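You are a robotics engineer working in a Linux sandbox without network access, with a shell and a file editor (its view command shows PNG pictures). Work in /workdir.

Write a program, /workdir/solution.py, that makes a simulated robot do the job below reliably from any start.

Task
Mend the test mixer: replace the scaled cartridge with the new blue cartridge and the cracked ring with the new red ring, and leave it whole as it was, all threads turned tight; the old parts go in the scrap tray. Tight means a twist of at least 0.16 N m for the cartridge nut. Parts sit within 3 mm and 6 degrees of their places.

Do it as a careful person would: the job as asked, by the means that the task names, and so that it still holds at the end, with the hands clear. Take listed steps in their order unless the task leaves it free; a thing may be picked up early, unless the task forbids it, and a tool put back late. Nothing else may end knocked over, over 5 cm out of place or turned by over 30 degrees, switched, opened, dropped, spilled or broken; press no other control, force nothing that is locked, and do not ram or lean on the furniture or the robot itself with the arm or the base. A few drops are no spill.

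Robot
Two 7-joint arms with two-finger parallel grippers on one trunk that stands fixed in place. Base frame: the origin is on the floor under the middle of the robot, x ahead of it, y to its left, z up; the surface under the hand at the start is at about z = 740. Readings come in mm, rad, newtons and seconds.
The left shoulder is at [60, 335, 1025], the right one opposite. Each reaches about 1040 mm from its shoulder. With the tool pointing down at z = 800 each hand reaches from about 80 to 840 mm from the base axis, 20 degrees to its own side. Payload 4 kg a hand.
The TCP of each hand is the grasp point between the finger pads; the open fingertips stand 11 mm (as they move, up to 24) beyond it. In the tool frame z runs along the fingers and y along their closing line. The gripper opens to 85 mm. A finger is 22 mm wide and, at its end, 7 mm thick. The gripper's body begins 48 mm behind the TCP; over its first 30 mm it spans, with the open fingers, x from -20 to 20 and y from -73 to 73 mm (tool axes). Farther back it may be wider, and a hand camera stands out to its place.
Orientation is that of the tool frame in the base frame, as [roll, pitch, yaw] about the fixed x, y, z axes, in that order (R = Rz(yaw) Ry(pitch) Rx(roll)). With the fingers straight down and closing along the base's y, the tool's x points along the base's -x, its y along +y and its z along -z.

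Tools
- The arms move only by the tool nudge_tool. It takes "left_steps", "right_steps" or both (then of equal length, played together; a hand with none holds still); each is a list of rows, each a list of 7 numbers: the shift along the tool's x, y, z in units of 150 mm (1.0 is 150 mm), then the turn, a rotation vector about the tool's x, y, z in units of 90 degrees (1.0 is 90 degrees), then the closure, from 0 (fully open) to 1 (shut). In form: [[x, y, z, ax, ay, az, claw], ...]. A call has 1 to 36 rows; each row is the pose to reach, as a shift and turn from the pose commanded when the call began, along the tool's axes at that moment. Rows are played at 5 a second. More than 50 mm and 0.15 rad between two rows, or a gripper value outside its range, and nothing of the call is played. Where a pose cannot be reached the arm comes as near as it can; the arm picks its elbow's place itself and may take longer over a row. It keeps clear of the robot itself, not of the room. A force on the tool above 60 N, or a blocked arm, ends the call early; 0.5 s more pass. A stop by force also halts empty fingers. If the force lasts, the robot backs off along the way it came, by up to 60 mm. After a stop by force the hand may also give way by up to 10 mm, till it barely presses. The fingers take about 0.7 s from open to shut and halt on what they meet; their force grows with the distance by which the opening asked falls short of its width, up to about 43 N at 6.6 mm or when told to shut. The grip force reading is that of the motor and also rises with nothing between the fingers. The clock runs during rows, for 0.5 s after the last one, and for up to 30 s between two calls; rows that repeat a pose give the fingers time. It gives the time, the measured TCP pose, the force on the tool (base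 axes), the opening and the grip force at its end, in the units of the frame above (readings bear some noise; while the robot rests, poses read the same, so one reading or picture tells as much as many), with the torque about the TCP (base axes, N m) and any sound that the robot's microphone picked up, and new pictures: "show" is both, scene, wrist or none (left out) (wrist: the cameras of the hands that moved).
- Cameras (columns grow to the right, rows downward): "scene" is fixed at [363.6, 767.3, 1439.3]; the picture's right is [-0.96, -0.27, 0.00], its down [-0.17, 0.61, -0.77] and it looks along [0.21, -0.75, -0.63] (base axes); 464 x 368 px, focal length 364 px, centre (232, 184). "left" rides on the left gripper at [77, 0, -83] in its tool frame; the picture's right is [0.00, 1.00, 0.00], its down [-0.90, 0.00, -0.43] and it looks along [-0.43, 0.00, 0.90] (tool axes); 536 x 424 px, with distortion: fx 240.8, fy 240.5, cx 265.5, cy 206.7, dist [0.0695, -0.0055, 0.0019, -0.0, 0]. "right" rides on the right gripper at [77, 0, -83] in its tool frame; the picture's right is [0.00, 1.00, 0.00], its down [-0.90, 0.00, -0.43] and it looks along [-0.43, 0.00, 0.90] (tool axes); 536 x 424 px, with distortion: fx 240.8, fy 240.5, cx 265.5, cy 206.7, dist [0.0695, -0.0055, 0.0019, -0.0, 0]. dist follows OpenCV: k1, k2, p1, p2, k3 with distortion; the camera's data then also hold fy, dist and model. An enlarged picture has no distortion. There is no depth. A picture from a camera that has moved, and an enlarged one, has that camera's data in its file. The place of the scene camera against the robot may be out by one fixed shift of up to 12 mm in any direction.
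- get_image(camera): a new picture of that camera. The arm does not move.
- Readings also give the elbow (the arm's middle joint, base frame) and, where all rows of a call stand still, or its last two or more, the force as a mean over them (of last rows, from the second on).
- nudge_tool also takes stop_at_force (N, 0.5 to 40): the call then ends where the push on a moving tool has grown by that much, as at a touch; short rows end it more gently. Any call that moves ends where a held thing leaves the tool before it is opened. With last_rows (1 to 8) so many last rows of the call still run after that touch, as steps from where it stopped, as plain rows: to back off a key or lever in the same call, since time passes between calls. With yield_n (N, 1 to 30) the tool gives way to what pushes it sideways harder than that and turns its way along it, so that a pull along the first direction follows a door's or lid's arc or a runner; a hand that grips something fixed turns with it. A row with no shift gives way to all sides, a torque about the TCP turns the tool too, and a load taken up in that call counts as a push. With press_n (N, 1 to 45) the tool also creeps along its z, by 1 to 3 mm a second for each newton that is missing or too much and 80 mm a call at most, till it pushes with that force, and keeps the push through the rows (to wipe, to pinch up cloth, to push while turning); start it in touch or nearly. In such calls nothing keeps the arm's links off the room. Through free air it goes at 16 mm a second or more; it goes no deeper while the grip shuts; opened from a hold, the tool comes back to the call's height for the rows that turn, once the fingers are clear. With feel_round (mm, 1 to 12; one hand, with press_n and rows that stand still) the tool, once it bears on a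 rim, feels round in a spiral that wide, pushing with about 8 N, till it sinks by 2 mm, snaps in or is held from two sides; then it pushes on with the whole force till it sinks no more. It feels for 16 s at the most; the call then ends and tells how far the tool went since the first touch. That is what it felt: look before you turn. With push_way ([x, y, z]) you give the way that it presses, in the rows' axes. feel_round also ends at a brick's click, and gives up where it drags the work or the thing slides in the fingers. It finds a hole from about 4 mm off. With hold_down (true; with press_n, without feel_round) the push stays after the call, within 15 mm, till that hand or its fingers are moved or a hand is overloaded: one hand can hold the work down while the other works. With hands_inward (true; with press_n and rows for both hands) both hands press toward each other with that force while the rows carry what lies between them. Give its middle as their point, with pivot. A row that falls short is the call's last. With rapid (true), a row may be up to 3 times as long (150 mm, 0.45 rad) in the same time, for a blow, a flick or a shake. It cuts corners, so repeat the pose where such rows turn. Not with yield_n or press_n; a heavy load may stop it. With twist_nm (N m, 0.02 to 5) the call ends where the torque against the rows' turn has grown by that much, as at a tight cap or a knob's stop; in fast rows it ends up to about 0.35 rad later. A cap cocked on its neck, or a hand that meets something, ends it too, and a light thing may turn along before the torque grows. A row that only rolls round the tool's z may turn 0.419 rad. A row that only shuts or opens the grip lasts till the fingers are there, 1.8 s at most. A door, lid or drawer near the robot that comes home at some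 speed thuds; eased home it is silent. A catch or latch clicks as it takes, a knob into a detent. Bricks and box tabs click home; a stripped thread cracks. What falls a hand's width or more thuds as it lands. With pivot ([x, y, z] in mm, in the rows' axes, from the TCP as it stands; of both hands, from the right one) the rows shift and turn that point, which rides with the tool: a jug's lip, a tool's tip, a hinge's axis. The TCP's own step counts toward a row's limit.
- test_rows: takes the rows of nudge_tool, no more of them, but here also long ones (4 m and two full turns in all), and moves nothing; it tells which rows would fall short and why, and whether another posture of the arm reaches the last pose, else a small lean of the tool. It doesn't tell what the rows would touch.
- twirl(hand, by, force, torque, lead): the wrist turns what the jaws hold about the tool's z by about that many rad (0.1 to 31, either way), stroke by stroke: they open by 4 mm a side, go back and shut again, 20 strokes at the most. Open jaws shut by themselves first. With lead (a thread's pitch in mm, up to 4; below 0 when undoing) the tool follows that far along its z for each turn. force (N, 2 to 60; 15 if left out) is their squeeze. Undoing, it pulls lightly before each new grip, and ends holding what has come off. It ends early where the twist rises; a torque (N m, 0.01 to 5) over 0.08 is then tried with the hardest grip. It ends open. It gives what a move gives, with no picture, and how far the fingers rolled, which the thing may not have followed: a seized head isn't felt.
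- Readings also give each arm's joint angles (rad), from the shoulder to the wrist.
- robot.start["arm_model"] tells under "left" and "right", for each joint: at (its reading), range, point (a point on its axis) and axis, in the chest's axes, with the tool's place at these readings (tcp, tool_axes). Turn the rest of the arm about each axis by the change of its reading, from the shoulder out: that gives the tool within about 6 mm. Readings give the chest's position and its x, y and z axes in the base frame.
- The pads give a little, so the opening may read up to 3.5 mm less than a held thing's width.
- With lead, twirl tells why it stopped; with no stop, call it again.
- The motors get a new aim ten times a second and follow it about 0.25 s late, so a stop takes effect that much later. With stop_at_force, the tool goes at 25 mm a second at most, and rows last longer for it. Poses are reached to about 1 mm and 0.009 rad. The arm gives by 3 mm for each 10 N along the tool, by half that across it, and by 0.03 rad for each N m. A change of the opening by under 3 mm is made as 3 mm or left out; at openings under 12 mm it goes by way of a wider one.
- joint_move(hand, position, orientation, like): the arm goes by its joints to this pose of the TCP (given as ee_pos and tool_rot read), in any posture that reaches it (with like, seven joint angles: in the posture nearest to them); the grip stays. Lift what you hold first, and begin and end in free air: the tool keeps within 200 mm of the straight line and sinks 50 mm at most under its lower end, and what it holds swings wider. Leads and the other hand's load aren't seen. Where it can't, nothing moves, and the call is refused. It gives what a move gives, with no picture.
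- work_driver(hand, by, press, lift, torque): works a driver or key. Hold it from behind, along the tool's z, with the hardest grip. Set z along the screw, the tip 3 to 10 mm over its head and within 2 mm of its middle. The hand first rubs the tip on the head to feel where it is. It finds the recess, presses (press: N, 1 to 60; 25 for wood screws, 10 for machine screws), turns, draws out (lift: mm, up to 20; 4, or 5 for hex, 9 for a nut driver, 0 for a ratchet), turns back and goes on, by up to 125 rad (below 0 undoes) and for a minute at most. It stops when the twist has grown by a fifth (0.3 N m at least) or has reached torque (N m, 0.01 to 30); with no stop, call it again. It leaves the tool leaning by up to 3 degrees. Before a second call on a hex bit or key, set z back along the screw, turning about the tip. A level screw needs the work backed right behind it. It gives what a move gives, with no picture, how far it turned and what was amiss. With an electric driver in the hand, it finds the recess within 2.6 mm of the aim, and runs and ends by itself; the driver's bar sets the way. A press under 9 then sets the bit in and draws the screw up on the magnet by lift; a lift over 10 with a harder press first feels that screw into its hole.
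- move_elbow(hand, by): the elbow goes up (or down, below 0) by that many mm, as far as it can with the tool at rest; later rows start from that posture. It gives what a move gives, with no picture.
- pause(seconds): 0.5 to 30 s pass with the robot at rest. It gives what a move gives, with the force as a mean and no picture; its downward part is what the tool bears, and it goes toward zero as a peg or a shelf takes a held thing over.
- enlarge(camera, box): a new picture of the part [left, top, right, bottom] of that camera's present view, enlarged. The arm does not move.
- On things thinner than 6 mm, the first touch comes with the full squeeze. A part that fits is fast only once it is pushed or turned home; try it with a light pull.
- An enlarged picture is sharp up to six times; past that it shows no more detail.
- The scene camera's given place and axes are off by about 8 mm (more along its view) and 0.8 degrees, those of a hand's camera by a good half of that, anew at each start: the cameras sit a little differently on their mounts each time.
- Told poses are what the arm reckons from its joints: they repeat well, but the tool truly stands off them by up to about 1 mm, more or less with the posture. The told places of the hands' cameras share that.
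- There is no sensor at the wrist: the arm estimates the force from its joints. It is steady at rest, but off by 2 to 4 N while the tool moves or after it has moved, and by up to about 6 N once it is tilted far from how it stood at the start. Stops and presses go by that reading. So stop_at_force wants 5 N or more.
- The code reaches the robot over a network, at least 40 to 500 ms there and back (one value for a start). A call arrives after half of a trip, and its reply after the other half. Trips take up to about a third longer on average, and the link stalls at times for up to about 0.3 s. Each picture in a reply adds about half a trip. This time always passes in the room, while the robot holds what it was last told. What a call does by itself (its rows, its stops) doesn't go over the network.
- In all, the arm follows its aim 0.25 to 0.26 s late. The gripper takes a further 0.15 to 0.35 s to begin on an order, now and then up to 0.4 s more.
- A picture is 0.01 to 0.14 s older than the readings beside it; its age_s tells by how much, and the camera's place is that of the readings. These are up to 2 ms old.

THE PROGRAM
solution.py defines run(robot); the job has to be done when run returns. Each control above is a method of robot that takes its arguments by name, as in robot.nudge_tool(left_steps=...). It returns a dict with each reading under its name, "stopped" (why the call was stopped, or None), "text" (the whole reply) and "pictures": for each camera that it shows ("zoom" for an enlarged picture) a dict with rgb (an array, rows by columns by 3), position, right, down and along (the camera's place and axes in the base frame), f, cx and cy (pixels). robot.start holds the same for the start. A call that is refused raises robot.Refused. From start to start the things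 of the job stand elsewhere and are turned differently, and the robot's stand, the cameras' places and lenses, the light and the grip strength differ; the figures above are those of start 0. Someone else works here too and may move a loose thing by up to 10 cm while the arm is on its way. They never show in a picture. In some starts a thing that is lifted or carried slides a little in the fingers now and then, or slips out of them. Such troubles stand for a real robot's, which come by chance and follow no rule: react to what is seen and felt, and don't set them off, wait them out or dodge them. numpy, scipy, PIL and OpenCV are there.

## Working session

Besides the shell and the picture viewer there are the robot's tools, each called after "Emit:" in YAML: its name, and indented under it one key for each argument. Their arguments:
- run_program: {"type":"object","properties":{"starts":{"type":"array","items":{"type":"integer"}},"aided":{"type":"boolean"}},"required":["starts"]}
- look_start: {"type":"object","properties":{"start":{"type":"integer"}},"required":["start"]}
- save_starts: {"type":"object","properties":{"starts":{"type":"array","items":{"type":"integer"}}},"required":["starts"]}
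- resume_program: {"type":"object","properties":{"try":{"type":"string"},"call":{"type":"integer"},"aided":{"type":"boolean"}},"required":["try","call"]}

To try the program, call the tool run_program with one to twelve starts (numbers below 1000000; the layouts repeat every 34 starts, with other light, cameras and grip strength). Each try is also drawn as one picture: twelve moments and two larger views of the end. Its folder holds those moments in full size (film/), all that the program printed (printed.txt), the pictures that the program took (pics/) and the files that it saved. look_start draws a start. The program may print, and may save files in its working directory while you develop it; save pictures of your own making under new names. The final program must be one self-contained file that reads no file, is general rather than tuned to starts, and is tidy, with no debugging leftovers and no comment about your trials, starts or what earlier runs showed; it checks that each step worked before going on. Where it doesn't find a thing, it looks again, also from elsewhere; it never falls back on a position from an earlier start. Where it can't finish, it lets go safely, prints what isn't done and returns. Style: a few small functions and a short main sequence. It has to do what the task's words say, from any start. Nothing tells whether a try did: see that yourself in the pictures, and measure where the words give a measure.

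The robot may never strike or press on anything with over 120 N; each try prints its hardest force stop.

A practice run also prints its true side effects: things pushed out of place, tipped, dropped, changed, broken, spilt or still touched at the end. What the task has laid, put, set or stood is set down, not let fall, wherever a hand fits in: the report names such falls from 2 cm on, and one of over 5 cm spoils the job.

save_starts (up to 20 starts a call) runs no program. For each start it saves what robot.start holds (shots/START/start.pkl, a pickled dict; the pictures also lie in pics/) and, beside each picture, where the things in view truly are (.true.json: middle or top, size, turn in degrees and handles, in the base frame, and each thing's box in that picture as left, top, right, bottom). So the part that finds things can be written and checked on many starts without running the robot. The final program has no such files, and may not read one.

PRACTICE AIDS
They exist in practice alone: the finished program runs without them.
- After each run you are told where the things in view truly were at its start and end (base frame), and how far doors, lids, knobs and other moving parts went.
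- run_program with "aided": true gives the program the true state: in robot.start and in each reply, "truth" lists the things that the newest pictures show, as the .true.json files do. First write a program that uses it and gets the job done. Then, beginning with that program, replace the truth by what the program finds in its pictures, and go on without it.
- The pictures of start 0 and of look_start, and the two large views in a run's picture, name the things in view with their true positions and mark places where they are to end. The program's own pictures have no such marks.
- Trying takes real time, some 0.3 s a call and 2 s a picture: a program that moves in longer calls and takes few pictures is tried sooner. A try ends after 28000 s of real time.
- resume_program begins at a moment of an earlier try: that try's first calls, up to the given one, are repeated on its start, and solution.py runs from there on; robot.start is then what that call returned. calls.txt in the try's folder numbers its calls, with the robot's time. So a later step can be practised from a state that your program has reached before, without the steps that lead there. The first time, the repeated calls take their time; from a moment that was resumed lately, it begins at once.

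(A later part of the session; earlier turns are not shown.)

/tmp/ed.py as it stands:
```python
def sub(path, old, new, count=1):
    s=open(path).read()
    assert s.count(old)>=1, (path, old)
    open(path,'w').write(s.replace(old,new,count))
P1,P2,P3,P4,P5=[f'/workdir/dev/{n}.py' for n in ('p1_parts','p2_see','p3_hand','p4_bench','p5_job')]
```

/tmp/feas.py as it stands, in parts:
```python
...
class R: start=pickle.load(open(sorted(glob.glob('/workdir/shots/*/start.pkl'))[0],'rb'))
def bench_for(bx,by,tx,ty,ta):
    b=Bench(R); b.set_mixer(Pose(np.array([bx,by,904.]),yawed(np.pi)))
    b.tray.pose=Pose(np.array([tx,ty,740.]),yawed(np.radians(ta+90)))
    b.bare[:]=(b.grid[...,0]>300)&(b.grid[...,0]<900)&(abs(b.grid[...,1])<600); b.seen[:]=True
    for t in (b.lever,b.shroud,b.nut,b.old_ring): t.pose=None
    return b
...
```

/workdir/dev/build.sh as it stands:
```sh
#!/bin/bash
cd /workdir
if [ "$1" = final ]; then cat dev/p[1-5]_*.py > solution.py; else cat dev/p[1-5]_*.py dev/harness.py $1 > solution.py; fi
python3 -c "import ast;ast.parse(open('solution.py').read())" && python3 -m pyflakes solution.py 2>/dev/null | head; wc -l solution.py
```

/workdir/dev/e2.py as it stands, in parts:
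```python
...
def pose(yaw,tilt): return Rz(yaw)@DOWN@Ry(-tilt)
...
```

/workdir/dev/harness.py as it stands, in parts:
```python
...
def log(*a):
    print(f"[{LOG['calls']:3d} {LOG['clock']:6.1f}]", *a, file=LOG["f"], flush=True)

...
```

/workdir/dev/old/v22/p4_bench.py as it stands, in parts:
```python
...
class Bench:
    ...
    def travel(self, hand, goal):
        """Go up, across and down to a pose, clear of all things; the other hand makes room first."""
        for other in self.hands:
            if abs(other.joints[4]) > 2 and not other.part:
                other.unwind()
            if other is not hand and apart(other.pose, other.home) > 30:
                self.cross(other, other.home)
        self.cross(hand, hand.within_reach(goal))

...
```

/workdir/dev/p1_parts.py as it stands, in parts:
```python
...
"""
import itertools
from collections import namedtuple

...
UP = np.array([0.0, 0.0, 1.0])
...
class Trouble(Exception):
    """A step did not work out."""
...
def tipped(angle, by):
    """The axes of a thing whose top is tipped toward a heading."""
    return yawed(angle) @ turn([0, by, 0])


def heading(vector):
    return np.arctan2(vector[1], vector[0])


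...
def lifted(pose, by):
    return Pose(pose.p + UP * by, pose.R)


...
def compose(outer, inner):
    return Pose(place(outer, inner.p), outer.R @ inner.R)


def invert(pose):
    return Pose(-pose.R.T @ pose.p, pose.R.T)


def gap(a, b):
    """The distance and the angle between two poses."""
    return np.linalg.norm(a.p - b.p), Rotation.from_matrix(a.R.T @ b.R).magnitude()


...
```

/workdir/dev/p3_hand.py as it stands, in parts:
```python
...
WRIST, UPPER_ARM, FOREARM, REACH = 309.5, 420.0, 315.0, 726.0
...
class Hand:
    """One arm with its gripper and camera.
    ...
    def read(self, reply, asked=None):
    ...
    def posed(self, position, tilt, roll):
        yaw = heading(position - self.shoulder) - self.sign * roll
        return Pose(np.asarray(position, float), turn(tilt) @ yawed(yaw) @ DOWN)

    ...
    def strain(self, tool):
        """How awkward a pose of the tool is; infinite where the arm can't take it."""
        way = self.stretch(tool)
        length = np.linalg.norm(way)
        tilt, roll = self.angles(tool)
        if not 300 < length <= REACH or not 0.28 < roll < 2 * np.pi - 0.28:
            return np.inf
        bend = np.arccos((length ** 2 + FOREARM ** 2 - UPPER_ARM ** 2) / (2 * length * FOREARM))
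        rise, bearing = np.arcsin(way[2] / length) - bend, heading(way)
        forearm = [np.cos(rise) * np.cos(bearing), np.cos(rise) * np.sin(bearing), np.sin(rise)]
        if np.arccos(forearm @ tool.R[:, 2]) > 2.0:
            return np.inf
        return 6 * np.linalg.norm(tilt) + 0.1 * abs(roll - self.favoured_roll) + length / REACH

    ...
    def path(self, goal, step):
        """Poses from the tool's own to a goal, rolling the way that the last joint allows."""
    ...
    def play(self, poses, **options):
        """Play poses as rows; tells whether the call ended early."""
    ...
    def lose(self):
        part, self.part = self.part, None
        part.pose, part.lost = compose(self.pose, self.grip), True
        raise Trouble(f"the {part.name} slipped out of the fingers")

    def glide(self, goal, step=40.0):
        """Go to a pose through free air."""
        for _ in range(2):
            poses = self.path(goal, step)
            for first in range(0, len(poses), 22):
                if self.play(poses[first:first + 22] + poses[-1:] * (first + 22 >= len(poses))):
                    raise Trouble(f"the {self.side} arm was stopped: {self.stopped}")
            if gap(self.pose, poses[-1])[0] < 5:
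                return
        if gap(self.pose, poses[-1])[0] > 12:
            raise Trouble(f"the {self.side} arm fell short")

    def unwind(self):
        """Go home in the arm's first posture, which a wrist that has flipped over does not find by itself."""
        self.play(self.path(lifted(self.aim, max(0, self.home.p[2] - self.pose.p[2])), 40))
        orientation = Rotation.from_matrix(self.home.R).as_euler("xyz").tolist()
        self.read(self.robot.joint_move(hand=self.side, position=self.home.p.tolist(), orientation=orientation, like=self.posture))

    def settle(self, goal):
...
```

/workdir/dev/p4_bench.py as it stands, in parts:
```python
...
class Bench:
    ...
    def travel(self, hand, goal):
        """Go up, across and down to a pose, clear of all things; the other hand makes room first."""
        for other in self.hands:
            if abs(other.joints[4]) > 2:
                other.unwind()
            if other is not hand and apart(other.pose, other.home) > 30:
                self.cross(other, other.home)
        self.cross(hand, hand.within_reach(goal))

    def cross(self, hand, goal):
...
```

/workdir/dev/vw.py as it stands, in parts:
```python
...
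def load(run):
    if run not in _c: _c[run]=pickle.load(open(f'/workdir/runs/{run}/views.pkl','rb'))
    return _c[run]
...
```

Emit:
run_program:
  starts: [35,2,5,9]
  aided: true

```text
start 35: the program ran to its end; ended at 103 s after 61 calls; force stops 0; side effects: hk cartridge is still touched; picture: runs/024_start35/film.png
truly, at the start (base frame, mm): blue cartridge middle [458.0, -221.0, 774.0], turned -62.0 degrees; red ring middle [630.0, -144.0, 745.0], turned -26.0 degrees; tap shroud middle [630.0, 0.0, 878.0], turned -90.0 degrees; mixer lever middle [595.0, 0.0, 916.0], turned -90.0 degrees; scrap tray top [748.0, 245.0, 744.0], turned -55.0 degrees
truly, at the end (base frame, mm): blue cartridge middle [388.0, -82.0, 842.0], turned 83.0 degrees; red ring middle [630.0, -144.0, 745.0], turned -26.0 degrees; tap shroud middle [630.0, 0.0, 878.0], turned -90.0 degrees; mixer lever middle [595.0, 0.0, 916.0], turned -90.0 degrees; scrap tray top [748.0, 245.0, 744.0], turned -55.0 degrees
Trouble: the right arm fell short.
Trouble: the right arm fell short.
Trouble: the right arm fell short.
Trouble: the right arm fell short.

start 2: the program ran to its end; ended at 290 s after 131 calls; force stops 0; side effects: none; picture: runs/024_start2/film.png
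truly, at the start (base frame, mm): blue cartridge middle [726.0, -97.0, 774.0], turned 26.0 degrees; red ring middle [674.0, -188.0, 745.0], turned -100.0 degrees; tap shroud middle [680.0, 50.0, 878.0], turned -90.0 degrees; mixer lever middle [645.0, 50.0, 916.0], turned -90.0 degrees; scrap tray top [679.0, 293.0, 744.0], turned -107.0 degrees
truly, at the end (base frame, mm): blue cartridge middle [501.0, 221.0, 774.0], turned 12.0 degrees; red ring middle [674.0, -188.0, 745.0], turned -100.0 degrees; tap shroud middle [680.0, 50.0, 878.0], turned -90.0 degrees; mixer lever middle [645.0, 50.0, 916.0], turned -90.0 degrees; scrap tray top [679.0, 293.0, 744.0], turned -107.0 degrees; scrap tray middle [679.0, 293.0, 757.0], turned -107.0 degrees
OK [2] [403. -20. 740.   0. -37.]
OK [2] [501. 221. 740.   0.  12.]

start 5: the program ran to its end; ended at 99 s after 59 calls; force stops 0; side effects: hk cartridge is still touched; picture: runs/024_start5/film.png
truly, at the start (base frame, mm): blue cartridge middle [559.0, -201.0, 774.0], turned -123.0 degrees; red ring middle [394.0, -193.0, 745.0], turned 113.0 degrees; tap shroud middle [630.0, -50.0, 878.0], turned -90.0 degrees; mixer lever middle [595.0, -50.0, 916.0], turned -90.0 degrees; scrap tray top [665.0, 167.0, 744.0], turned -103.0 degrees
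truly, at the end (base frame, mm): blue cartridge middle [393.0, -64.0, 844.0], turned 81.0 degrees; red ring middle [394.0, -193.0, 745.0], turned 113.0 degrees; tap shroud middle [630.0, -50.0, 878.0], turned -90.0 degrees; mixer lever middle [595.0, -50.0, 916.0], turned -90.0 degrees; scrap tray top [665.0, 167.0, 744.0], turned -103.0 degrees; scrap tray middle [665.0, 167.0, 757.0], turned -103.0 degrees
Trouble: the right arm fell short.
Trouble: the right arm fell short.
Trouble: the right arm fell short.
Trouble: the right arm fell short.

start 9: the program ran to its end; ended at 274 s after 139 calls; force stops 0; side effects: none; picture: runs/024_start9/film.png
truly, at the start (base frame, mm): blue cartridge middle [524.0, -323.0, 774.0], turned 109.0 degrees; red ring middle [534.0, -179.0, 745.0], turned 158.0 degrees; tap shroud middle [630.0, -50.0, 878.0], turned -90.0 degrees; mixer lever middle [596.0, -50.0, 916.0], turned -90.0 degrees; scrap tray top [520.0, 296.0, 744.0], turned -58.0 degrees
truly, at the end (base frame, mm): blue cartridge middle [401.0, 40.0, 774.0], turned 63.0 degrees; red ring middle [534.0, -179.0, 745.0], turned 158.0 degrees; tap shroud middle [630.0, -50.0, 878.0], turned -90.0 degrees; mixer lever middle [596.0, -50.0, 916.0], turned -90.0 degrees; scrap tray top [520.0, 296.0, 744.0], turned -58.0 degrees; scrap tray middle [520.0, 296.0, 757.0], turned -58.0 degrees
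OK [2] [ 361. -141.  740.    0.  117.]
OK [2] [401.  40. 740.   0.  63.]
```

```bash
cd /workdir; grep "plan" runs/024_start35/log.txt | cut -c1-200; tail -17 runs/024_start35/log.txt | cut -c1-200; grep "plan" runs/024_start5/log.txt | cut -c1-200;  tail -17 runs/024_start5/log.txt | head -9| cut -c1-200; python3 - <<'E'
import pickle,glob,numpy as np
np.set_printoptions(suppress=True,precision=2,linewidth=200)
s=pickle.load(open('/workdir/shots/0/start.pkl','rb'))
m=s['arm_model']['right']
print({k:(v if k!='joints' else None) for k,v in m.items()} if isinstance(m,dict) else m)
for j in m['joints'] if 'joints' in m else []: print(j)
E
```

```text
[ 44   71.3]   plan blue cartridge right lean -0.90 rolls 2.09 0.74 [ 452.27 -235.07  769.89] [389.97 -79.15 770.19] 0.1s
[ 51   89.4]     nudge r 6  p [ 453.6 -233.   809.4] F [0.3 0.4 1.7] Tz 0.21 w 34.8 j [-0.8  0.9 -0.5  2.2 -1.1  0.6  2.7] 
[ 51   89.4] bring_over right
[ 52   90.7]     nudge r 3  p [ 453.8 -232.9  856.6] F [-0.8  0.7  1.9] Tz 0.13 w 34.8 j [-0.7  0.8 -0.5  2.2 -1.   0.7  2.6] 
[ 53   95.8]     nudge r 19  p [391.2 -83.4 855.7] F [0.3 0.8 0.9] Tz 0.09 w 34.8 j [ 1.8  0.7  1.   2.4 -1.  -0.   3. ] 
[ 54   96.6]     nudge r 2  p [391.5 -83.5 854.9] F [0.4 0.7 0.9] Tz 0.23 w 34.8 j [ 1.8  0.7  1.   2.4 -1.  -0.   3. ] 
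[ 55   97.5]     nudge r 2  p [391.4 -83.6 854.9] F [0.5 0.9 1. ] Tz 0.20 w 34.8 j [ 1.8  0.7  1.   2.4 -1.  -0.   3. ] 
[ 55   97.5] TROUBLE the right arm fell short
[ 56   98.3]     nudge r 6  p [391.4 -83.6 854.9] F [0.4 0.8 1. ] Tz 0.22 w 34.8 j [ 1.8  0.7  1.   2.4 -1.  -0.   3. ] 
[ 57   99.2]     nudge r 6  p [391.4 -83.6 854.9] F [0.4 0.6 1. ] Tz 0.23 w 34.8 j [ 1.8  0.7  1.   2.4 -1.  -0.   3. ] 
[ 57   99.2] TROUBLE the right arm fell short
[ 58  100.0]     nudge r 6  p [391.4 -83.6 854.9] F [0.6 0.7 0.9] Tz 0.22 w 34.8 j [ 1.8  0.7  1.   2.4 -1.  -0.   3. ] 
[ 59  100.8]     nudge r 6  p [391.4 -83.6 854.9] F [0.4 0.6 1. ] Tz 0.24 w 34.8 j [ 1.8  0.7  1.   2.4 -1.  -0.   3. ] 
[ 59  100.8] TROUBLE the right arm fell short
[ 60  101.7]     nudge r 6  p [391.4 -83.6 854.9] F [0.6 0.6 1.1] Tz 0.24 w 34.8 j [ 1.8  0.7  1.   2.4 -1.  -0.   3. ] 
[ 61  102.5]     nudge r 6  p [391.4 -83.6 854.9] F [0.3 0.7 1. ] Tz 0.23 w 34.8 j [ 1.8  0.7  1.   2.4 -1.  -0.   3. ] 
[ 61  102.5] TROUBLE the right arm fell short
[ 61  102.5] END errors [ 3.32 -0.46 -8.89 -0.07  0.09  0.01] [ 0.15 -4.69  0.4  -0.03  0.05 -0.05] body [629.43  -0.89 851.69] real 181 s pics 25
[ 42   69.0]   plan blue cartridge right lean -0.75 rolls 2.84 0.76 [ 548.2  -204.08  770.38] [388.17 -59.29 768.54] 0.2s
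[ 48   84.6] bring_over right
[ 49   85.9]     nudge r 3  p [ 549.8 -207.5  855.7] F [-0.8 -2.   0.5] Tz 0.19 w 34.6 j [-0.3  0.6 -0.5  2.3  0.4 -0.4  0.2] 
[ 50   92.1]     nudge r 23  p [395.1 -65.2 855.6] F [-0.9 -3.3  1.3] Tz 0.43 w 34.6 j [ 1.7  0.7  0.8  2.4 -1.2 -0.3  3.1] 
[ 51   92.9]     nudge r 2  p [394.9 -65.2 855.3] F [-0.8 -3.2  1.3] Tz 0.40 w 34.6 j [ 1.7  0.7  0.8  2.4 -1.2 -0.3  3.1] 
[ 52   93.7]     nudge r 2  p [394.9 -65.1 855.3] F [-0.8 -3.2  1.2] Tz 0.40 w 34.6 j [ 1.7  0.7  0.8  2.4 -1.2 -0.3  3.1] 
[ 53   94.5]     nudge r 2  p [394.9 -65.2 855.3] F [-0.8 -3.2  1.2] Tz 0.40 w 34.6 j [ 1.7  0.7  0.8  2.4 -1.2 -0.3  3.1] 
[ 53   94.5] TROUBLE the right arm fell short
[ 54   95.3]     nudge r 6  p [394.9 -65.2 855.3] F [-0.8 -3.2  1.3] Tz 0.41 w 34.6 j [ 1.7  0.7  0.8  2.4 -1.2 -0.3  3.1] 
[ 55   96.2]     nudge r 6  p [394.9 -65.2 855.3] F [-0.8 -3.2  1.3] Tz 0.41 w 34.6 j [ 1.7  0.7  0.8  2.4 -1.2 -0.3  3.1] 
{'at': [0.56461, 0.13491, -0.06859, 1.28578, 0.01012, 1.71932, 2.5124], 'range': [[-3.05433, 3.05433], [-2.19911, 2.19911], [-3.05433, 3.05433], [0.03491, 2.53073], [-3.05433, 3.05433], [-2.04204, 2.04204], [-3.05433, 3.05433]], 'point': [[60.0, -330.0, -128.4], [62.9, -334.5, 0.0], [90.2, -324.8, 208.5], [110.3, -304.5, 417.0], [272.9, -177.8, 448.3], [357.4, -115.9, 464.2], [357.6, -115.6, 296.7]], 'axis': [[0.0, 0.0, 1.0], [-0.535, 0.8448, 0.0], [-0.1136, -0.0719, -0.9909], [-0.5911, 0.8066, 0.0092], [-0.7983, -0.5833, -0.1499], [-0.5899, 0.8075, -0.0008], [-0.0021, -0.0005, 1.0]], 'slides': [False, False, False, False, False, False, False], 'tcp': [357.9, -115.6, 154.7], 'tool_axes': [[-1.0, -0.0017, -0.0021], [-0.0017, 1.0, 0.0005], [0.0021, 0.0005, -1.0]]}
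```

```bash
cd /workdir; python3 - <<'E'
import sys; sys.path.insert(0,'/tmp')
from ed import *
sub(P3,'''    def glide(self, goal, step=40.0):
        """Go to a pose through free air."""
        for _ in range(2):
            poses = self.path(goal, step)
            for first in range(0, len(poses), 22):
                if self.play(poses[first:first + 22] + poses[-1:] * (first + 22 >= len(poses))):
                    raise Trouble(f"the {self.side} arm was stopped: {self.stopped}")
            if gap(self.pose, poses[-1])[0] < 5:
                return
        if gap(self.pose, poses[-1])[0] > 12:
            raise Trouble(f"the {self.side} arm fell short")
''','''    def follow(self, poses):
        """Play any number of poses; returns how far the tool stays from the last."""
        for first in range(0, len(poses), 22):
            if self.play(poses[first:first + 22] + poses[-1:] * (first + 22 >= len(poses))):
                raise Trouble(f"the {self.side} arm was stopped: {self.stopped}")
        return gap(self.pose, poses[-1])[0]

    def glide(self, goal, step=40.0):
        """Go to a pose through free air; an arm that doesn't get there goes back."""
        start = self.aim
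        if self.follow(self.path(goal, step)) > 5 and self.follow(self.path(goal, step)) > 12:
            self.follow(self.path(start, step))
            raise Trouble(f"the {self.side} arm fell short")
''')
sub(P3,'''        if not 300 < length <= REACH or not''','''        if way[0] < 180 or not 300 < length <= REACH or not''')
E
dev/build.sh dev/x4.py
```

```text
1345 solution.py
```

Emit:
run_program:
  starts: [35,5,11,13,14,20]
  aided: true

```text
start 35: the program ran to its end; ended at 372 s after 189 calls; force stops 0; side effects: none; picture: runs/025_start35/film.png
truly, at the start (base frame, mm): blue cartridge middle [458.0, -221.0, 774.0], turned -62.0 degrees; red ring middle [630.0, -144.0, 745.0], turned -26.0 degrees; tap shroud middle [630.0, 0.0, 878.0], turned -90.0 degrees; mixer lever middle [595.0, 0.0, 916.0], turned -90.0 degrees; scrap tray top [748.0, 245.0, 744.0], turned -55.0 degrees
truly, at the end (base frame, mm): blue cartridge middle [462.0, 120.0, 774.0], turned 126.0 degrees; red ring middle [630.0, -144.0, 745.0], turned -26.0 degrees; tap shroud middle [630.0, 0.0, 878.0], turned -90.0 degrees; mixer lever middle [595.0, 0.0, 916.0], turned -90.0 degrees; scrap tray top [748.0, 245.0, 744.0], turned -55.0 degrees; scrap tray middle [748.0, 245.0, 757.0], turned -55.0 degrees
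Trouble: the blue cartridge slipped out of the fingers.
Trouble: the blue cartridge slipped out of the fingers.
OK [2] [441. -99. 740.   0.  93.]
OK [2] [462. 120. 740.   0. 126.]

start 5: the program ran to its end; ended at 286 s after 140 calls; force stops 0; side effects: none; picture: runs/025_start5/film.png
truly, at the start (base frame, mm): blue cartridge middle [559.0, -201.0, 774.0], turned -123.0 degrees; red ring middle [394.0, -193.0, 745.0], turned 113.0 degrees; tap shroud middle [630.0, -50.0, 878.0], turned -90.0 degrees; mixer lever middle [595.0, -50.0, 916.0], turned -90.0 degrees; scrap tray top [665.0, 167.0, 744.0], turned -103.0 degrees
truly, at the end (base frame, mm): blue cartridge middle [543.0, 321.0, 774.0], turned -54.0 degrees; red ring middle [394.0, -193.0, 745.0], turned 113.0 degrees; tap shroud middle [630.0, -50.0, 878.0], turned -90.0 degrees; mixer lever middle [595.0, -50.0, 916.0], turned -90.0 degrees; scrap tray top [665.0, 167.0, 744.0], turned -103.0 degrees; scrap tray middle [665.0, 167.0, 757.0], turned -103.0 degrees
OK [2] [ 441.   80.  740.    0. -159.]
OK [2] [543. 321. 740.   0. -54.]

start 11: the program ran to its end; ended at 243 s after 129 calls; force stops 0; side effects: hk cartridge is still touched; picture: runs/025_start11/film.png
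truly, at the start (base frame, mm): blue cartridge middle [513.0, -140.0, 774.0], turned -122.0 degrees; red ring middle [677.0, -240.0, 745.0], turned -113.0 degrees; tap shroud middle [680.0, -100.0, 878.0], turned -90.0 degrees; mixer lever middle [646.0, -100.0, 916.0], turned -90.0 degrees; scrap tray top [604.0, 289.0, 744.0], turned -108.0 degrees
truly, at the end (base frame, mm): blue cartridge middle [380.0, 76.0, 1189.0], turned -177.0 degrees; red ring middle [677.0, -240.0, 745.0], turned -113.0 degrees; tap shroud middle [680.0, -100.0, 878.0], turned -90.0 degrees; mixer lever middle [646.0, -100.0, 916.0], turned -90.0 degrees; scrap tray top [604.0, 289.0, 744.0], turned -108.0 degrees
Trouble: the blue cartridge slipped out of the fingers.
OK [2] [500. 102. 740.   0. 116.]
Trouble: it found no way there; nothing moved.
Trouble: it found no way there; nothing moved.
Trouble: it found no way there; nothing moved.
Trouble: it found no way there; nothing moved.
FAILED [1] [ 380.   76. 1165.   90. -177.]

start 13: the program ran to its end; ended at 268 s after 133 calls; force stops 0; side effects: none; picture: runs/025_start13/film.png
truly, at the start (base frame, mm): blue cartridge middle [629.0, -188.0, 774.0], turned 178.0 degrees; red ring middle [494.0, 6.0, 745.0], turned -126.0 degrees; tap shroud middle [630.0, 0.0, 878.0], turned -90.0 degrees; mixer lever middle [595.0, 0.0, 916.0], turned -90.0 degrees; scrap tray top [733.0, 261.0, 744.0], turned -94.0 degrees
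truly, at the end (base frame, mm): blue cartridge middle [522.0, 221.0, 774.0], turned -22.0 degrees; red ring middle [494.0, 6.0, 745.0], turned -126.0 degrees; tap shroud middle [630.0, 0.0, 878.0], turned -90.0 degrees; mixer lever middle [595.0, 0.0, 916.0], turned -90.0 degrees; scrap tray top [733.0, 261.0, 744.0], turned -94.0 degrees; scrap tray middle [733.0, 261.0, 757.0], turned -94.0 degrees
OK [2] [ 420.  120.  740.    0. -134.]
OK [2] [522. 221. 740.   0. -22.]

start 14: the program ran to its end; ended at 314 s after 157 calls; force stops 0; side effects: none; picture: runs/025_start14/film.png
truly, at the start (base frame, mm): blue cartridge middle [615.0, -168.0, 774.0], turned 71.0 degrees; red ring middle [728.0, -356.0, 745.0], turned 34.0 degrees; tap shroud middle [630.0, -50.0, 878.0], turned -90.0 degrees; mixer lever middle [595.0, -50.0, 916.0], turned -90.0 degrees; scrap tray top [627.0, 294.0, 744.0], turned -106.0 degrees
truly, at the end (base frame, mm): blue cartridge middle [423.0, -141.0, 774.0], turned -16.0 degrees; red ring middle [728.0, -356.0, 745.0], turned 34.0 degrees; tap shroud middle [630.0, -50.0, 878.0], turned -90.0 degrees; mixer lever middle [595.0, -50.0, 916.0], turned -90.0 degrees; scrap tray top [627.0, 294.0, 744.0], turned -106.0 degrees
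Trouble: the blue cartridge slipped out of the fingers.
OK [3] [ 503. -242.  740.    0.   -7.]
OK [3] [ 423. -141.  740.    0.  -16.]

start 20: the program ran to its end; ended at 245 s after 122 calls; force stops 0; side effects: hk cartridge is still touched; picture: runs/025_start20/film.png
truly, at the start (base frame, mm): blue cartridge middle [768.0, -37.0, 774.0], turned -50.0 degrees; red ring middle [632.0, -223.0, 745.0], turned -31.0 degrees; tap shroud middle [630.0, 0.0, 878.0], turned -90.0 degrees; mixer lever middle [595.0, 0.0, 916.0], turned -90.0 degrees; scrap tray top [531.0, 217.0, 744.0], turned -98.0 degrees; scrap tray middle [531.0, 217.0, 757.0], turned -98.0 degrees
truly, at the end (base frame, mm): blue cartridge middle [473.0, -275.0, 1189.0], turned 146.0 degrees; red ring middle [632.0, -223.0, 745.0], turned -31.0 degrees; tap shroud middle [630.0, 0.0, 878.0], turned -90.0 degrees; mixer lever middle [595.0, 0.0, 916.0], turned -90.0 degrees; scrap tray top [531.0, 217.0, 744.0], turned -98.0 degrees; scrap tray middle [531.0, 217.0, 757.0], turned -98.0 degrees
OK [2] [ 463. -119.  740.    0. -117.]
Trouble: it found no way there; nothing moved.
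Trouble: it found no way there; nothing moved.
Trouble: it found no way there; nothing moved.
Trouble: it found no way there; nothing moved.
FAILED [1] [ 473. -275. 1168.   90.  146.]
```

```bash
cd /workdir; for s in 11 20; do grep -B22 -m1 "END" runs/025_start$s/log.txt | cut -c1-170; echo; done; for s in 35 11 14; do grep -B8 "slipped" runs/025_start$s/log.txt | grep -E "STOP|plan" | cut -c1-150; grep -E "plan|slipped" runs/025_start$s/log.txt | grep -B1 slipped | cut -c1-130; done
```

```text
[110  215.3]   plan blue cartridge left lean -0.79 rolls 0.74 0.75 [379.72  75.18 768.37] [515.46 114.77 767.56] 0.1s
[110  215.3] take blue cartridge
[110  215.3]   plan blue cartridge left lean -0.79 rolls 0.74 0.75 [379.72  75.18 768.37] [515.46 114.77 767.56] 0.1s
[111  217.7]     nudge l 2  p [379.3  74.4 849.9] F [ 0.   1.8 -1. ] Tz -0.05 w 85.1 j [ 0.5  0.7  0.5  2.3  1.6 -1.1 -0.3] 
[112  221.3]     nudge l 15  p [380.   75.1 849.6] F [-0.2  0.   1.5] Tz -0.06 w 85.1 j [ 1.1  0.6  0.7  1.9  2.7 -0.8 -0.2] 
[113  222.4]     nudge l 2  p [379.9  75.2 845.4] F [0.3 0.6 1.4] Tz 0.06 w 85.1 j [ 1.1  0.6  0.7  1.9  2.6 -0.8 -0.2] 
[114  222.4]   see 39 l blue cartridge  score 0.55 (0.58 0.55) p [381.16  42.99 757.93] axis [-0.06  1.    0.  ] yaw 35.9 moved [-0.48  1.75 -0.49] ERR [-0.98 -1.12 -0.02
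[115  224.3]     nudge l 4  p [378.8  77.4 808.1] F [ 0.7  0.6 -0.9] Tz -0.15 w 85.1 j [ 1.1  0.6  0.6  2.   2.6 -0.7 -0.2] 
[116  228.5]     nudge l 17 {'stop_at_force': 7.0} p [378.6  77.  768.3] F [-0.1  1.2  0.2] Tz 0.02 w 85.1 j [ 1.   0.7  0.5  2.   2.5 -0.6 -0.1] 
[117  230.6]     nudge l 2  p [378.9  76.8 768.4] F [-0.6  0.9  0.5] Tz -0.01 w 66.9 j [ 1.   0.7  0.5  2.   2.5 -0.6 -0.1] 
[118  232.4]     nudge l 6  p [379.   77.1 808.3] F [-0.2  1.7  0.3] Tz 0.00 w 66.9 j [ 1.1  0.6  0.6  2.   2.6 -0.7 -0.2] 
[118  232.4] bring_over left
[119  234.5]     nudge l 7  p [ 378.2   76.7 1079.8] F [-0.3  1.1 -0.4] Tz -0.02 w 66.9 j [ 1.3  0.3  0.8  1.5  2.9 -1.4 -0.5] 
[120  236.5]     nudge l 6  p [ 378.8   76.9 1119.8] F [-0.8  1.2 -2.7] Tz -0.11 w 66.9 j [ 1.3  0.3  0.8  1.4  2.9 -1.6 -0.5] 
[120  236.5] bring_over left
[121  237.3]     nudge l 1  p [ 378.7   76.8 1119.6] F [-0.7  1.3 -2.5] Tz -0.13 w 66.9 j [ 1.3  0.3  0.8  1.4  2.9 -1.6 -0.5] 
[122  239.3]     nudge l 6  p [ 378.6   76.9 1159.7] F [-0.1  1.7 -1.8] Tz -0.08 w 66.9 j [ 1.3  0.3  0.8  1.3  2.9 -1.7 -0.5] 
[122  239.3] bring_over left
[123  240.1]     nudge l 1  p [ 378.5   76.8 1159.7] F [-0.1  1.8 -1.8] Tz -0.08 w 66.9 j [ 1.3  0.3  0.8  1.3  2.9 -1.7 -0.5] 
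[124  242.1]     nudge l 6  p [ 379.3   76.6 1199.4] F [-0.7  0.3 -1.3] Tz 0.07 w 66.9 j [ 1.2  0.3  0.9  1.1  2.9 -1.8 -0.5] 
[124  242.1] bring_over left
[125  243.0]     nudge l 1  p [ 379.2   76.7 1199.5] F [-0.7  0.4 -1.3] Tz 0.09 w 66.9 j [ 1.2  0.3  0.9  1.1  2.9 -1.8 -0.5] 
[125  243.0] END errors [-3.31 -3.46  5.93 -0.   -0.01  0.03] [ 2.28  2.98  4.14 -0.02 -0.06 -0.09] body [ 680.71 -100.    851.99] real 435 s pics 39

[103  215.3]   plan blue cartridge right lean 0.79 rolls 0.75 0.74 [ 473.08 -273.36  768.74] [359.55 -75.44 767.56] 0.1s
[103  215.3] take blue cartridge
[103  215.3]   plan blue cartridge right lean 0.79 rolls 0.75 0.74 [ 473.08 -273.36  768.74] [359.55 -75.44 767.56] 0.1s
[104  218.2]     nudge r 2  p [ 473.1 -271.6  849.3] F [ 0.9 -0.2 -2.6] Tz -0.01 w 85.3 j [-0.6  0.6 -0.2  2.3  1.6 -0.7 -0.3] 
[105  221.9]     nudge r 15  p [ 473.  -273.4  850.1] F [ 0.5  0.4 -0.8] Tz -0.14 w 85.3 j [ 0.4  0.5  0.4  1.9  2.9 -0.8 -0.5] 
[106  222.9]     nudge r 2  p [ 472.5 -273.3  845.5] F [-0.7  0.  -0.4] Tz 0.26 w 85.3 j [ 0.4  0.5  0.4  1.9  2.9 -0.7 -0.5] 
[107  222.9]   see 36 r blue cartridge  score 0.51 (0.52 0.51) p [ 491.98 -245.88  758.51] axis [-0.56 -0.83 -0.01] yaw 45.0 moved [-0.3  -0.58 -0.35] ERR [0.88 0.06 0.3 
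[108  225.2]     nudge r 4  p [ 472.9 -274.1  808.5] F [-1.1  0.3  1.5] Tz 0.09 w 85.3 j [ 0.4  0.6  0.4  1.9  2.8 -0.7 -0.4] 
[109  229.3]     nudge r 17 {'stop_at_force': 7.0} p [ 472.7 -273.7  768.4] F [-0.2  0.7  1.9] Tz 0.22 w 85.3 j [ 0.4  0.7  0.4  2.   2.7 -0.6 -0.3] 
[110  231.5]     nudge r 2  p [ 472.6 -273.6  768.6] F [-0.6  2.   0.5] Tz 0.15 w 67.2 j [ 0.4  0.7  0.4  2.   2.7 -0.6 -0.3] 
[111  233.4]     nudge r 6  p [ 472.8 -273.4  808.7] F [ 0.5  0.  -2.4] Tz 0.07 w 67.2 j [ 0.4  0.6  0.4  1.9  2.7 -0.7 -0.4] 
[111  233.4] bring_over right
[112  235.5]     nudge r 7  p [ 472.1 -274.8 1080.2] F [-0.5 -0.1 -1.6] Tz 0.03 w 66.7 j [ 0.5  0.3  0.6  1.5  3.  -1.4 -0.6] 
[113  237.6]     nudge r 6  p [ 472.5 -274.7 1119.5] F [ 0.2 -0.1 -1.7] Tz -0.03 w 66.7 j [ 0.5  0.3  0.6  1.4  3.  -1.6 -0.6] 
[113  237.6] bring_over right
[114  238.5]     nudge r 1  p [ 472.5 -274.6 1119.3] F [ 0.1 -0.2 -1.8] Tz -0.03 w 66.7 j [ 0.5  0.3  0.6  1.4  3.  -1.6 -0.6] 
[115  240.6]     nudge r 6  p [ 472.4 -274.5 1159.8] F [-0.3  0.3 -1.6] Tz 0.12 w 66.7 j [ 0.5  0.3  0.6  1.2  3.  -1.7 -0.6] 
[115  240.6] bring_over right
[116  241.5]     nudge r 1  p [ 472.4 -274.4 1159.7] F [-0.3  0.4 -1.7] Tz 0.11 w 66.7 j [ 0.5  0.3  0.6  1.2  3.  -1.7 -0.6] 
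[117  243.6]     nudge r 6  p [ 472.4 -274.6 1199.1] F [-0.2 -0.2 -1.8] Tz 0.04 w 66.7 j [ 0.5  0.3  0.6  1.1  3.  -1.8 -0.6] 
[117  243.6] bring_over right
[118  244.5]     nudge r 1  p [ 472.3 -274.5 1199.3] F [-0.2 -0.4 -1.8] Tz 0.05 w 66.7 j [ 0.5  0.3  0.6  1.1  3.  -1.8 -0.6] 
[118  244.5] END errors [  2.7    2.15 -10.08   0.09  -0.06  -0.36] [  5.88  -1.27 -10.82   0.03  -0.01  -0.13] body [629.93  -0.79 851.66] real 449 s pics 36

[ 52   91.7]     nudge r 18  p [ 441.4 -161.3  856.4] F [0.6 0.1 1.5] Tz 0.23 w 0.0 j [-0.4  0.5 -0.9  2.4 -1.  -0.3  2.9] STOP stopped in row 10 (rig
[ 75  134.6]     nudge l 9  p [465.7 144.  974.5] F [-0.7  0.5  0.2] Tz -0.16 w 0.0 j [ 0.1  0.4 -0.5  1.6  0.2  1.2  0.6] STOP stopped in row 8 (left
[ 44   70.7]   plan blue cartridge right lean -0.90 rolls 2.06 0.82 [ 452.49 -235.16  770.05] [430.23 -97.55 770.19] 0.2s
[ 52   91.7] TROUBLE the blue cartridge slipped out of the fingers
--
[ 64  107.5]   plan blue cartridge left lean 1.57 rolls 2.47 2.34 [ 551.36 -118.43  775.87] [460.  160.  773.7] 0.6s
[ 75  134.6] TROUBLE the blue cartridge slipped out of the fingers
[ 70  132.0]     nudge r 31 {'stop_at_force': 7.0} p [428.5 -50.7 816.6] F [-0.7  0.5  0.5] Tz -0.06 w 16.0 j [ 0.6  0.6 -0.   1.8  0.1  0.7  1.7] STO
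[ 58  107.5]   plan blue cartridge right lean 0.79 rolls 2.39 1.40 [ 550.52 -328.39  767.92] [429.47 -51.31 767.56] 0.1s
[ 70  132.0] TROUBLE the blue cartridge slipped out of the fingers
[ 82  155.3]     nudge r 3  p [379.3 -52.6 859.1] F [1.7 0.  0.2] Tz 0.16 w 0.0 j [-0.5  0.9 -1.   2.3 -1.   0.1  2.3] STOP stopped in row 3 (right ha
[ 75  138.9]   plan blue cartridge right lean 0.75 rolls 2.32 0.54 [378.92 -51.66 771.48] [ 530.06 -295.19  770.35] 0.7s
[ 82  155.3] TROUBLE the blue cartridge slipped out of the fingers
```

```bash
cd /workdir; python3 - <<'E'
import sys; sys.path.insert(0,'/tmp')
from ed import *
sub(P4,'if abs(other.joints[4]) > 2:','if abs(other.joints[4]) > 2 and not other.part:')
sub(P3,'''        rise, bearing = np.arcsin(way[2] / length) - bend, heading(way)
        forearm = [np.cos(rise) * np.cos(bearing), np.cos(rise) * np.sin(bearing), np.sin(rise)]
        if np.arccos(forearm @ tool.R[:, 2]) > 2.0:
            return np.inf
''','''        along, _, over = tool.R[:, 2] @ tipped(heading(way), bend - np.arcsin(way[2] / length))  # the forearm's axes
        if along < np.cos(2.0) or over > -0.15:  # the wrist would be bent too far, or flip over
            return np.inf
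''')
sub(P3,'''        self.play(self.path(lifted(self.aim, max(0, self.home.p[2] - self.pose.p[2])), 40))
        orientation = Rotation.from_matrix(self.home.R).as_euler("xyz").tolist()
        self.read(self.robot.joint_move(hand=self.side, position=self.home.p.tolist(), orientation=orientation, like=self.posture))
''','''        self.follow(self.path(lifted(self.aim, max(0, self.home.p[2] - self.pose.p[2])), 40))
        position, orientation = self.home.p.tolist(), Rotation.from_matrix(self.home.R).as_euler("xyz").tolist()
        with contextlib.suppress(self.robot.Refused):
            self.read(self.robot.joint_move(hand=self.side, position=position, orientation=orientation, like=self.posture))
''')
sub(P1,'import itertools\n','import contextlib\nimport itertools\n')
E
cat > /tmp/t.py <<'E'
import sys; sys.path.insert(0,'/workdir/dev'); sys.path.insert(0,'/tmp')
from feas import *
b=bench_for(630,0,748,245,-55); h=b.hands[0]
for p in ([380,-80,770],[450,-250,770],[600,-200,770],[750,-100,770],[630,0,930]):
    p=np.array(p,float); ax=np.cross(p-h.shoulder,UP); ax/=np.linalg.norm(ax); rad=np.cross(UP,ax)
    print(p,[ '%.1f'%h.strain(h.posed(p,t,2.0)) for t in (0*ax,.4*ax,.8*ax,-.8*ax,.8*rad,-.8*rad)])
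E
python3 /tmp/t.py; python3 /tmp/feas.py; dev/build.sh dev/x4.py
```

```text
[380. -80. 770.] ['0.7', 'inf', 'inf', '5.8', '5.6', '5.6']
[ 450. -250.  770.] ['0.7', 'inf', 'inf', '5.8', '5.6', '5.6']
[ 600. -200.  770.] ['0.9', 'inf', 'inf', 'inf', '5.8', '5.8']
[ 750. -100.  770.] ['inf', '3.4', 'inf', 'inf', 'inf', 'inf']
[630.   0. 930.] ['1.1', '3.3', 'inf', 'inf', '5.9', '5.9']
start35 True True True True True
scaled cartridge free 93 [0.99 0.99 0.99 0.99 0.99]
scaled cartridge against something 27 [0.89 0.89 0.93 0.93 0.89]
shroud free 96 [1. 1. 1. 1. 1.]
shroud against something 24 [0.88 0.92 0.92 1.   1.  ]
1346 solution.py
```

Emit:
run_program:
  starts: [11,20,35,21,15,4]
  aided: true

```text
start 11: the program ran to its end; ended at 279 s after 135 calls; force stops 0; side effects: none; picture: runs/026_start11/film.png
truly, at the start (base frame, mm): blue cartridge middle [513.0, -140.0, 774.0], turned -122.0 degrees; red ring middle [677.0, -240.0, 745.0], turned -113.0 degrees; tap shroud middle [680.0, -100.0, 878.0], turned -90.0 degrees; mixer lever middle [646.0, -100.0, 916.0], turned -90.0 degrees; scrap tray top [604.0, 289.0, 744.0], turned -108.0 degrees
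truly, at the end (base frame, mm): blue cartridge middle [461.0, -18.0, 774.0], turned -111.0 degrees; red ring middle [677.0, -240.0, 745.0], turned -113.0 degrees; tap shroud middle [680.0, -100.0, 878.0], turned -90.0 degrees; mixer lever middle [646.0, -100.0, 916.0], turned -90.0 degrees; scrap tray top [604.0, 289.0, 744.0], turned -108.0 degrees; scrap tray middle [604.0, 289.0, 757.0], turned -108.0 degrees
OK [2] [ 479. -261.  740.    0.  -58.]
OK [2] [ 461.  -18.  740.    0. -111.]

start 20: the program ran to its end; ended at 298 s after 140 calls; force stops 0; side effects: none; picture: runs/026_start20/film.png
truly, at the start (base frame, mm): blue cartridge middle [768.0, -37.0, 774.0], turned -50.0 degrees; red ring middle [632.0, -223.0, 745.0], turned -31.0 degrees; tap shroud middle [630.0, 0.0, 878.0], turned -90.0 degrees; mixer lever middle [595.0, 0.0, 916.0], turned -90.0 degrees; scrap tray top [531.0, 217.0, 744.0], turned -98.0 degrees; scrap tray middle [531.0, 217.0, 757.0], turned -98.0 degrees
truly, at the end (base frame, mm): blue cartridge middle [500.0, -180.0, 774.0], turned 111.0 degrees; red ring middle [632.0, -223.0, 745.0], turned -31.0 degrees; tap shroud middle [630.0, 0.0, 878.0], turned -90.0 degrees; mixer lever middle [595.0, 0.0, 916.0], turned -90.0 degrees; scrap tray top [531.0, 217.0, 744.0], turned -98.0 degrees; scrap tray middle [531.0, 217.0, 757.0], turned -98.0 degrees; leaflet middle [944.0, -208.0, 873.0], turned -100.0 degrees
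OK [2] [ 461. -121.  740.    0.    9.]
OK [2] [ 500. -180.  740.    0.  111.]

start 35: the program ran to its end; ended at 267 s after 132 calls; force stops 0; side effects: none; picture: runs/026_start35/film.png
truly, at the start (base frame, mm): blue cartridge middle [458.0, -221.0, 774.0], turned -62.0 degrees; red ring middle [630.0, -144.0, 745.0], turned -26.0 degrees; tap shroud middle [630.0, 0.0, 878.0], turned -90.0 degrees; mixer lever middle [595.0, 0.0, 916.0], turned -90.0 degrees; scrap tray top [748.0, 245.0, 744.0], turned -55.0 degrees
truly, at the end (base frame, mm): blue cartridge middle [441.0, -99.0, 774.0], turned -85.0 degrees; red ring middle [630.0, -144.0, 745.0], turned -26.0 degrees; tap shroud middle [630.0, 0.0, 878.0], turned -90.0 degrees; mixer lever middle [595.0, 0.0, 916.0], turned -90.0 degrees; scrap tray top [748.0, 245.0, 744.0], turned -55.0 degrees; leaflet middle [840.0, -229.0, 873.0], turned -94.0 degrees
OK [2] [ 421. -120.  740.    0.  -99.]
Trouble: the blue cartridge slipped out of the fingers.
OK [2] [441. -99. 740.   0. -85.]

start 21: the program ran to its end; ended at 322 s after 145 calls; force stops 0; side effects: none; picture: runs/026_start21/film.png
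truly, at the start (base frame, mm): blue cartridge middle [645.0, 43.0, 774.0], turned -137.0 degrees; red ring middle [616.0, -182.0, 745.0], turned 28.0 degrees; tap shroud middle [630.0, -50.0, 878.0], turned -90.0 degrees; mixer lever middle [595.0, -50.0, 916.0], turned -90.0 degrees; scrap tray top [582.0, 211.0, 744.0], turned -67.0 degrees; scrap tray middle [582.0, 211.0, 757.0], turned -67.0 degrees
truly, at the end (base frame, mm): blue cartridge middle [481.0, -260.0, 774.0], turned 16.0 degrees; red ring middle [616.0, -182.0, 745.0], turned 28.0 degrees; tap shroud middle [630.0, -50.0, 878.0], turned -90.0 degrees; mixer lever middle [595.0, -50.0, 916.0], turned -90.0 degrees; scrap tray top [582.0, 211.0, 744.0], turned -67.0 degrees
OK [3] [440.  60. 740.   0. -60.]
OK [2] [ 481. -260.  740.    0.   16.]

start 15: the program ran to its end; ended at 299 s after 139 calls; force stops 0; side effects: none; picture: runs/026_start15/film.png
truly, at the start (base frame, mm): blue cartridge middle [760.0, -190.0, 774.0], turned -42.0 degrees; red ring middle [546.0, -277.0, 745.0], turned 56.0 degrees; tap shroud middle [630.0, -50.0, 878.0], turned -90.0 degrees; mixer lever middle [596.0, -50.0, 916.0], turned -90.0 degrees; scrap tray top [520.0, 246.0, 744.0], turned -107.0 degrees; scrap tray middle [520.0, 246.0, 757.0], turned -107.0 degrees
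truly, at the end (base frame, mm): blue cartridge middle [380.0, 121.0, 774.0], turned 164.0 degrees; red ring middle [546.0, -277.0, 745.0], turned 56.0 degrees; tap shroud middle [630.0, -50.0, 878.0], turned -90.0 degrees; mixer lever middle [596.0, -50.0, 916.0], turned -90.0 degrees; scrap tray top [520.0, 246.0, 744.0], turned -107.0 degrees; scrap tray middle [520.0, 246.0, 757.0], turned -107.0 degrees
OK [2] [360. -40. 740.   0.  79.]
OK [2] [380. 121. 740.   0. 164.]

start 4: the program ran to its end; ended at 277 s after 137 calls; force stops 0; side effects: none; picture: runs/026_start4/film.png
truly, at the start (base frame, mm): blue cartridge middle [634.0, -394.0, 774.0], turned 104.0 degrees; red ring middle [788.0, -25.0, 745.0], turned -179.0 degrees; tap shroud middle [630.0, -50.0, 878.0], turned -90.0 degrees; mixer lever middle [596.0, -50.0, 916.0], turned -90.0 degrees; scrap tray top [755.0, 266.0, 744.0], turned -84.0 degrees
truly, at the end (base frame, mm): blue cartridge middle [401.0, 21.0, 774.0], turned -128.0 degrees; red ring middle [788.0, -25.0, 745.0], turned -179.0 degrees; tap shroud middle [630.0, -50.0, 878.0], turned -90.0 degrees; mixer lever middle [596.0, -50.0, 916.0], turned -90.0 degrees; scrap tray top [755.0, 266.0, 744.0], turned -84.0 degrees
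OK [2] [ 441. -200.  740.    0. -111.]
OK [2] [ 401.   21.  740.    0. -128.]
```

```bash
cd /workdir; cat > dev/x5.py <<'E'


SLIP = {"n": None, "rng": None, "done": set(), "step": None}
_play, _bring, _start = Hand.play, bring_over, start_step
def start_step(bench, step, *things):
    SLIP["step"] = (step.__name__, things and things[0].name, things and things[0].pose is not None and len(SLIP.setdefault("seq", [])))
    SLIP["step"] = (len(things), things and things[0].name)
    return _start(bench, step, *things)
def bring_over(bench, hand, goals, height):
    if SLIP["rng"] is None: SLIP["rng"] = np.random.default_rng(int(abs(hand.robot.start["left_ee_pos"][0]) * 10) + SEED)
    if SLIP["step"] not in SLIP["done"]:
        SLIP["done"].add(SLIP["step"])
        if SLIP["rng"].random() < (0.15 if "ring" in hand.part.name else 0.4): SLIP["n"] = int(SLIP["rng"].integers(0, 13))
    try: return _bring(bench, hand, goals, height)
    finally: SLIP["n"] = None
def play(self, poses, **o):
    n = SLIP["n"]
    if n is not None and self.part and not o:
        if len(poses) > n:
            steps = [compose(invert(self.aim), pose) for pose in poses[:n + 4]]
            w = self.width + 8
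            rows = [[*(s.p / 150).tolist(), *(Rotation.from_matrix(s.R).as_rotvec() / (np.pi / 2)).tolist(), 1.0 if k < n else 1 - w / 85] for k, s in enumerate(steps)]
            self.read(self.robot.nudge_tool(**{f"{self.side}_steps": rows + rows[-1:]})); self.opening = w
            SLIP["n"] = None; log("TOSSED", self.part.name); print("  toss", self.part.name, n)
            self.lose()
        SLIP["n"] -= len(poses)
    return _play(self, poses, **o)
Hand.play = play
SEED = 0
E
dev/build.sh dev/x5.py
```

```text
1347 solution.py
```

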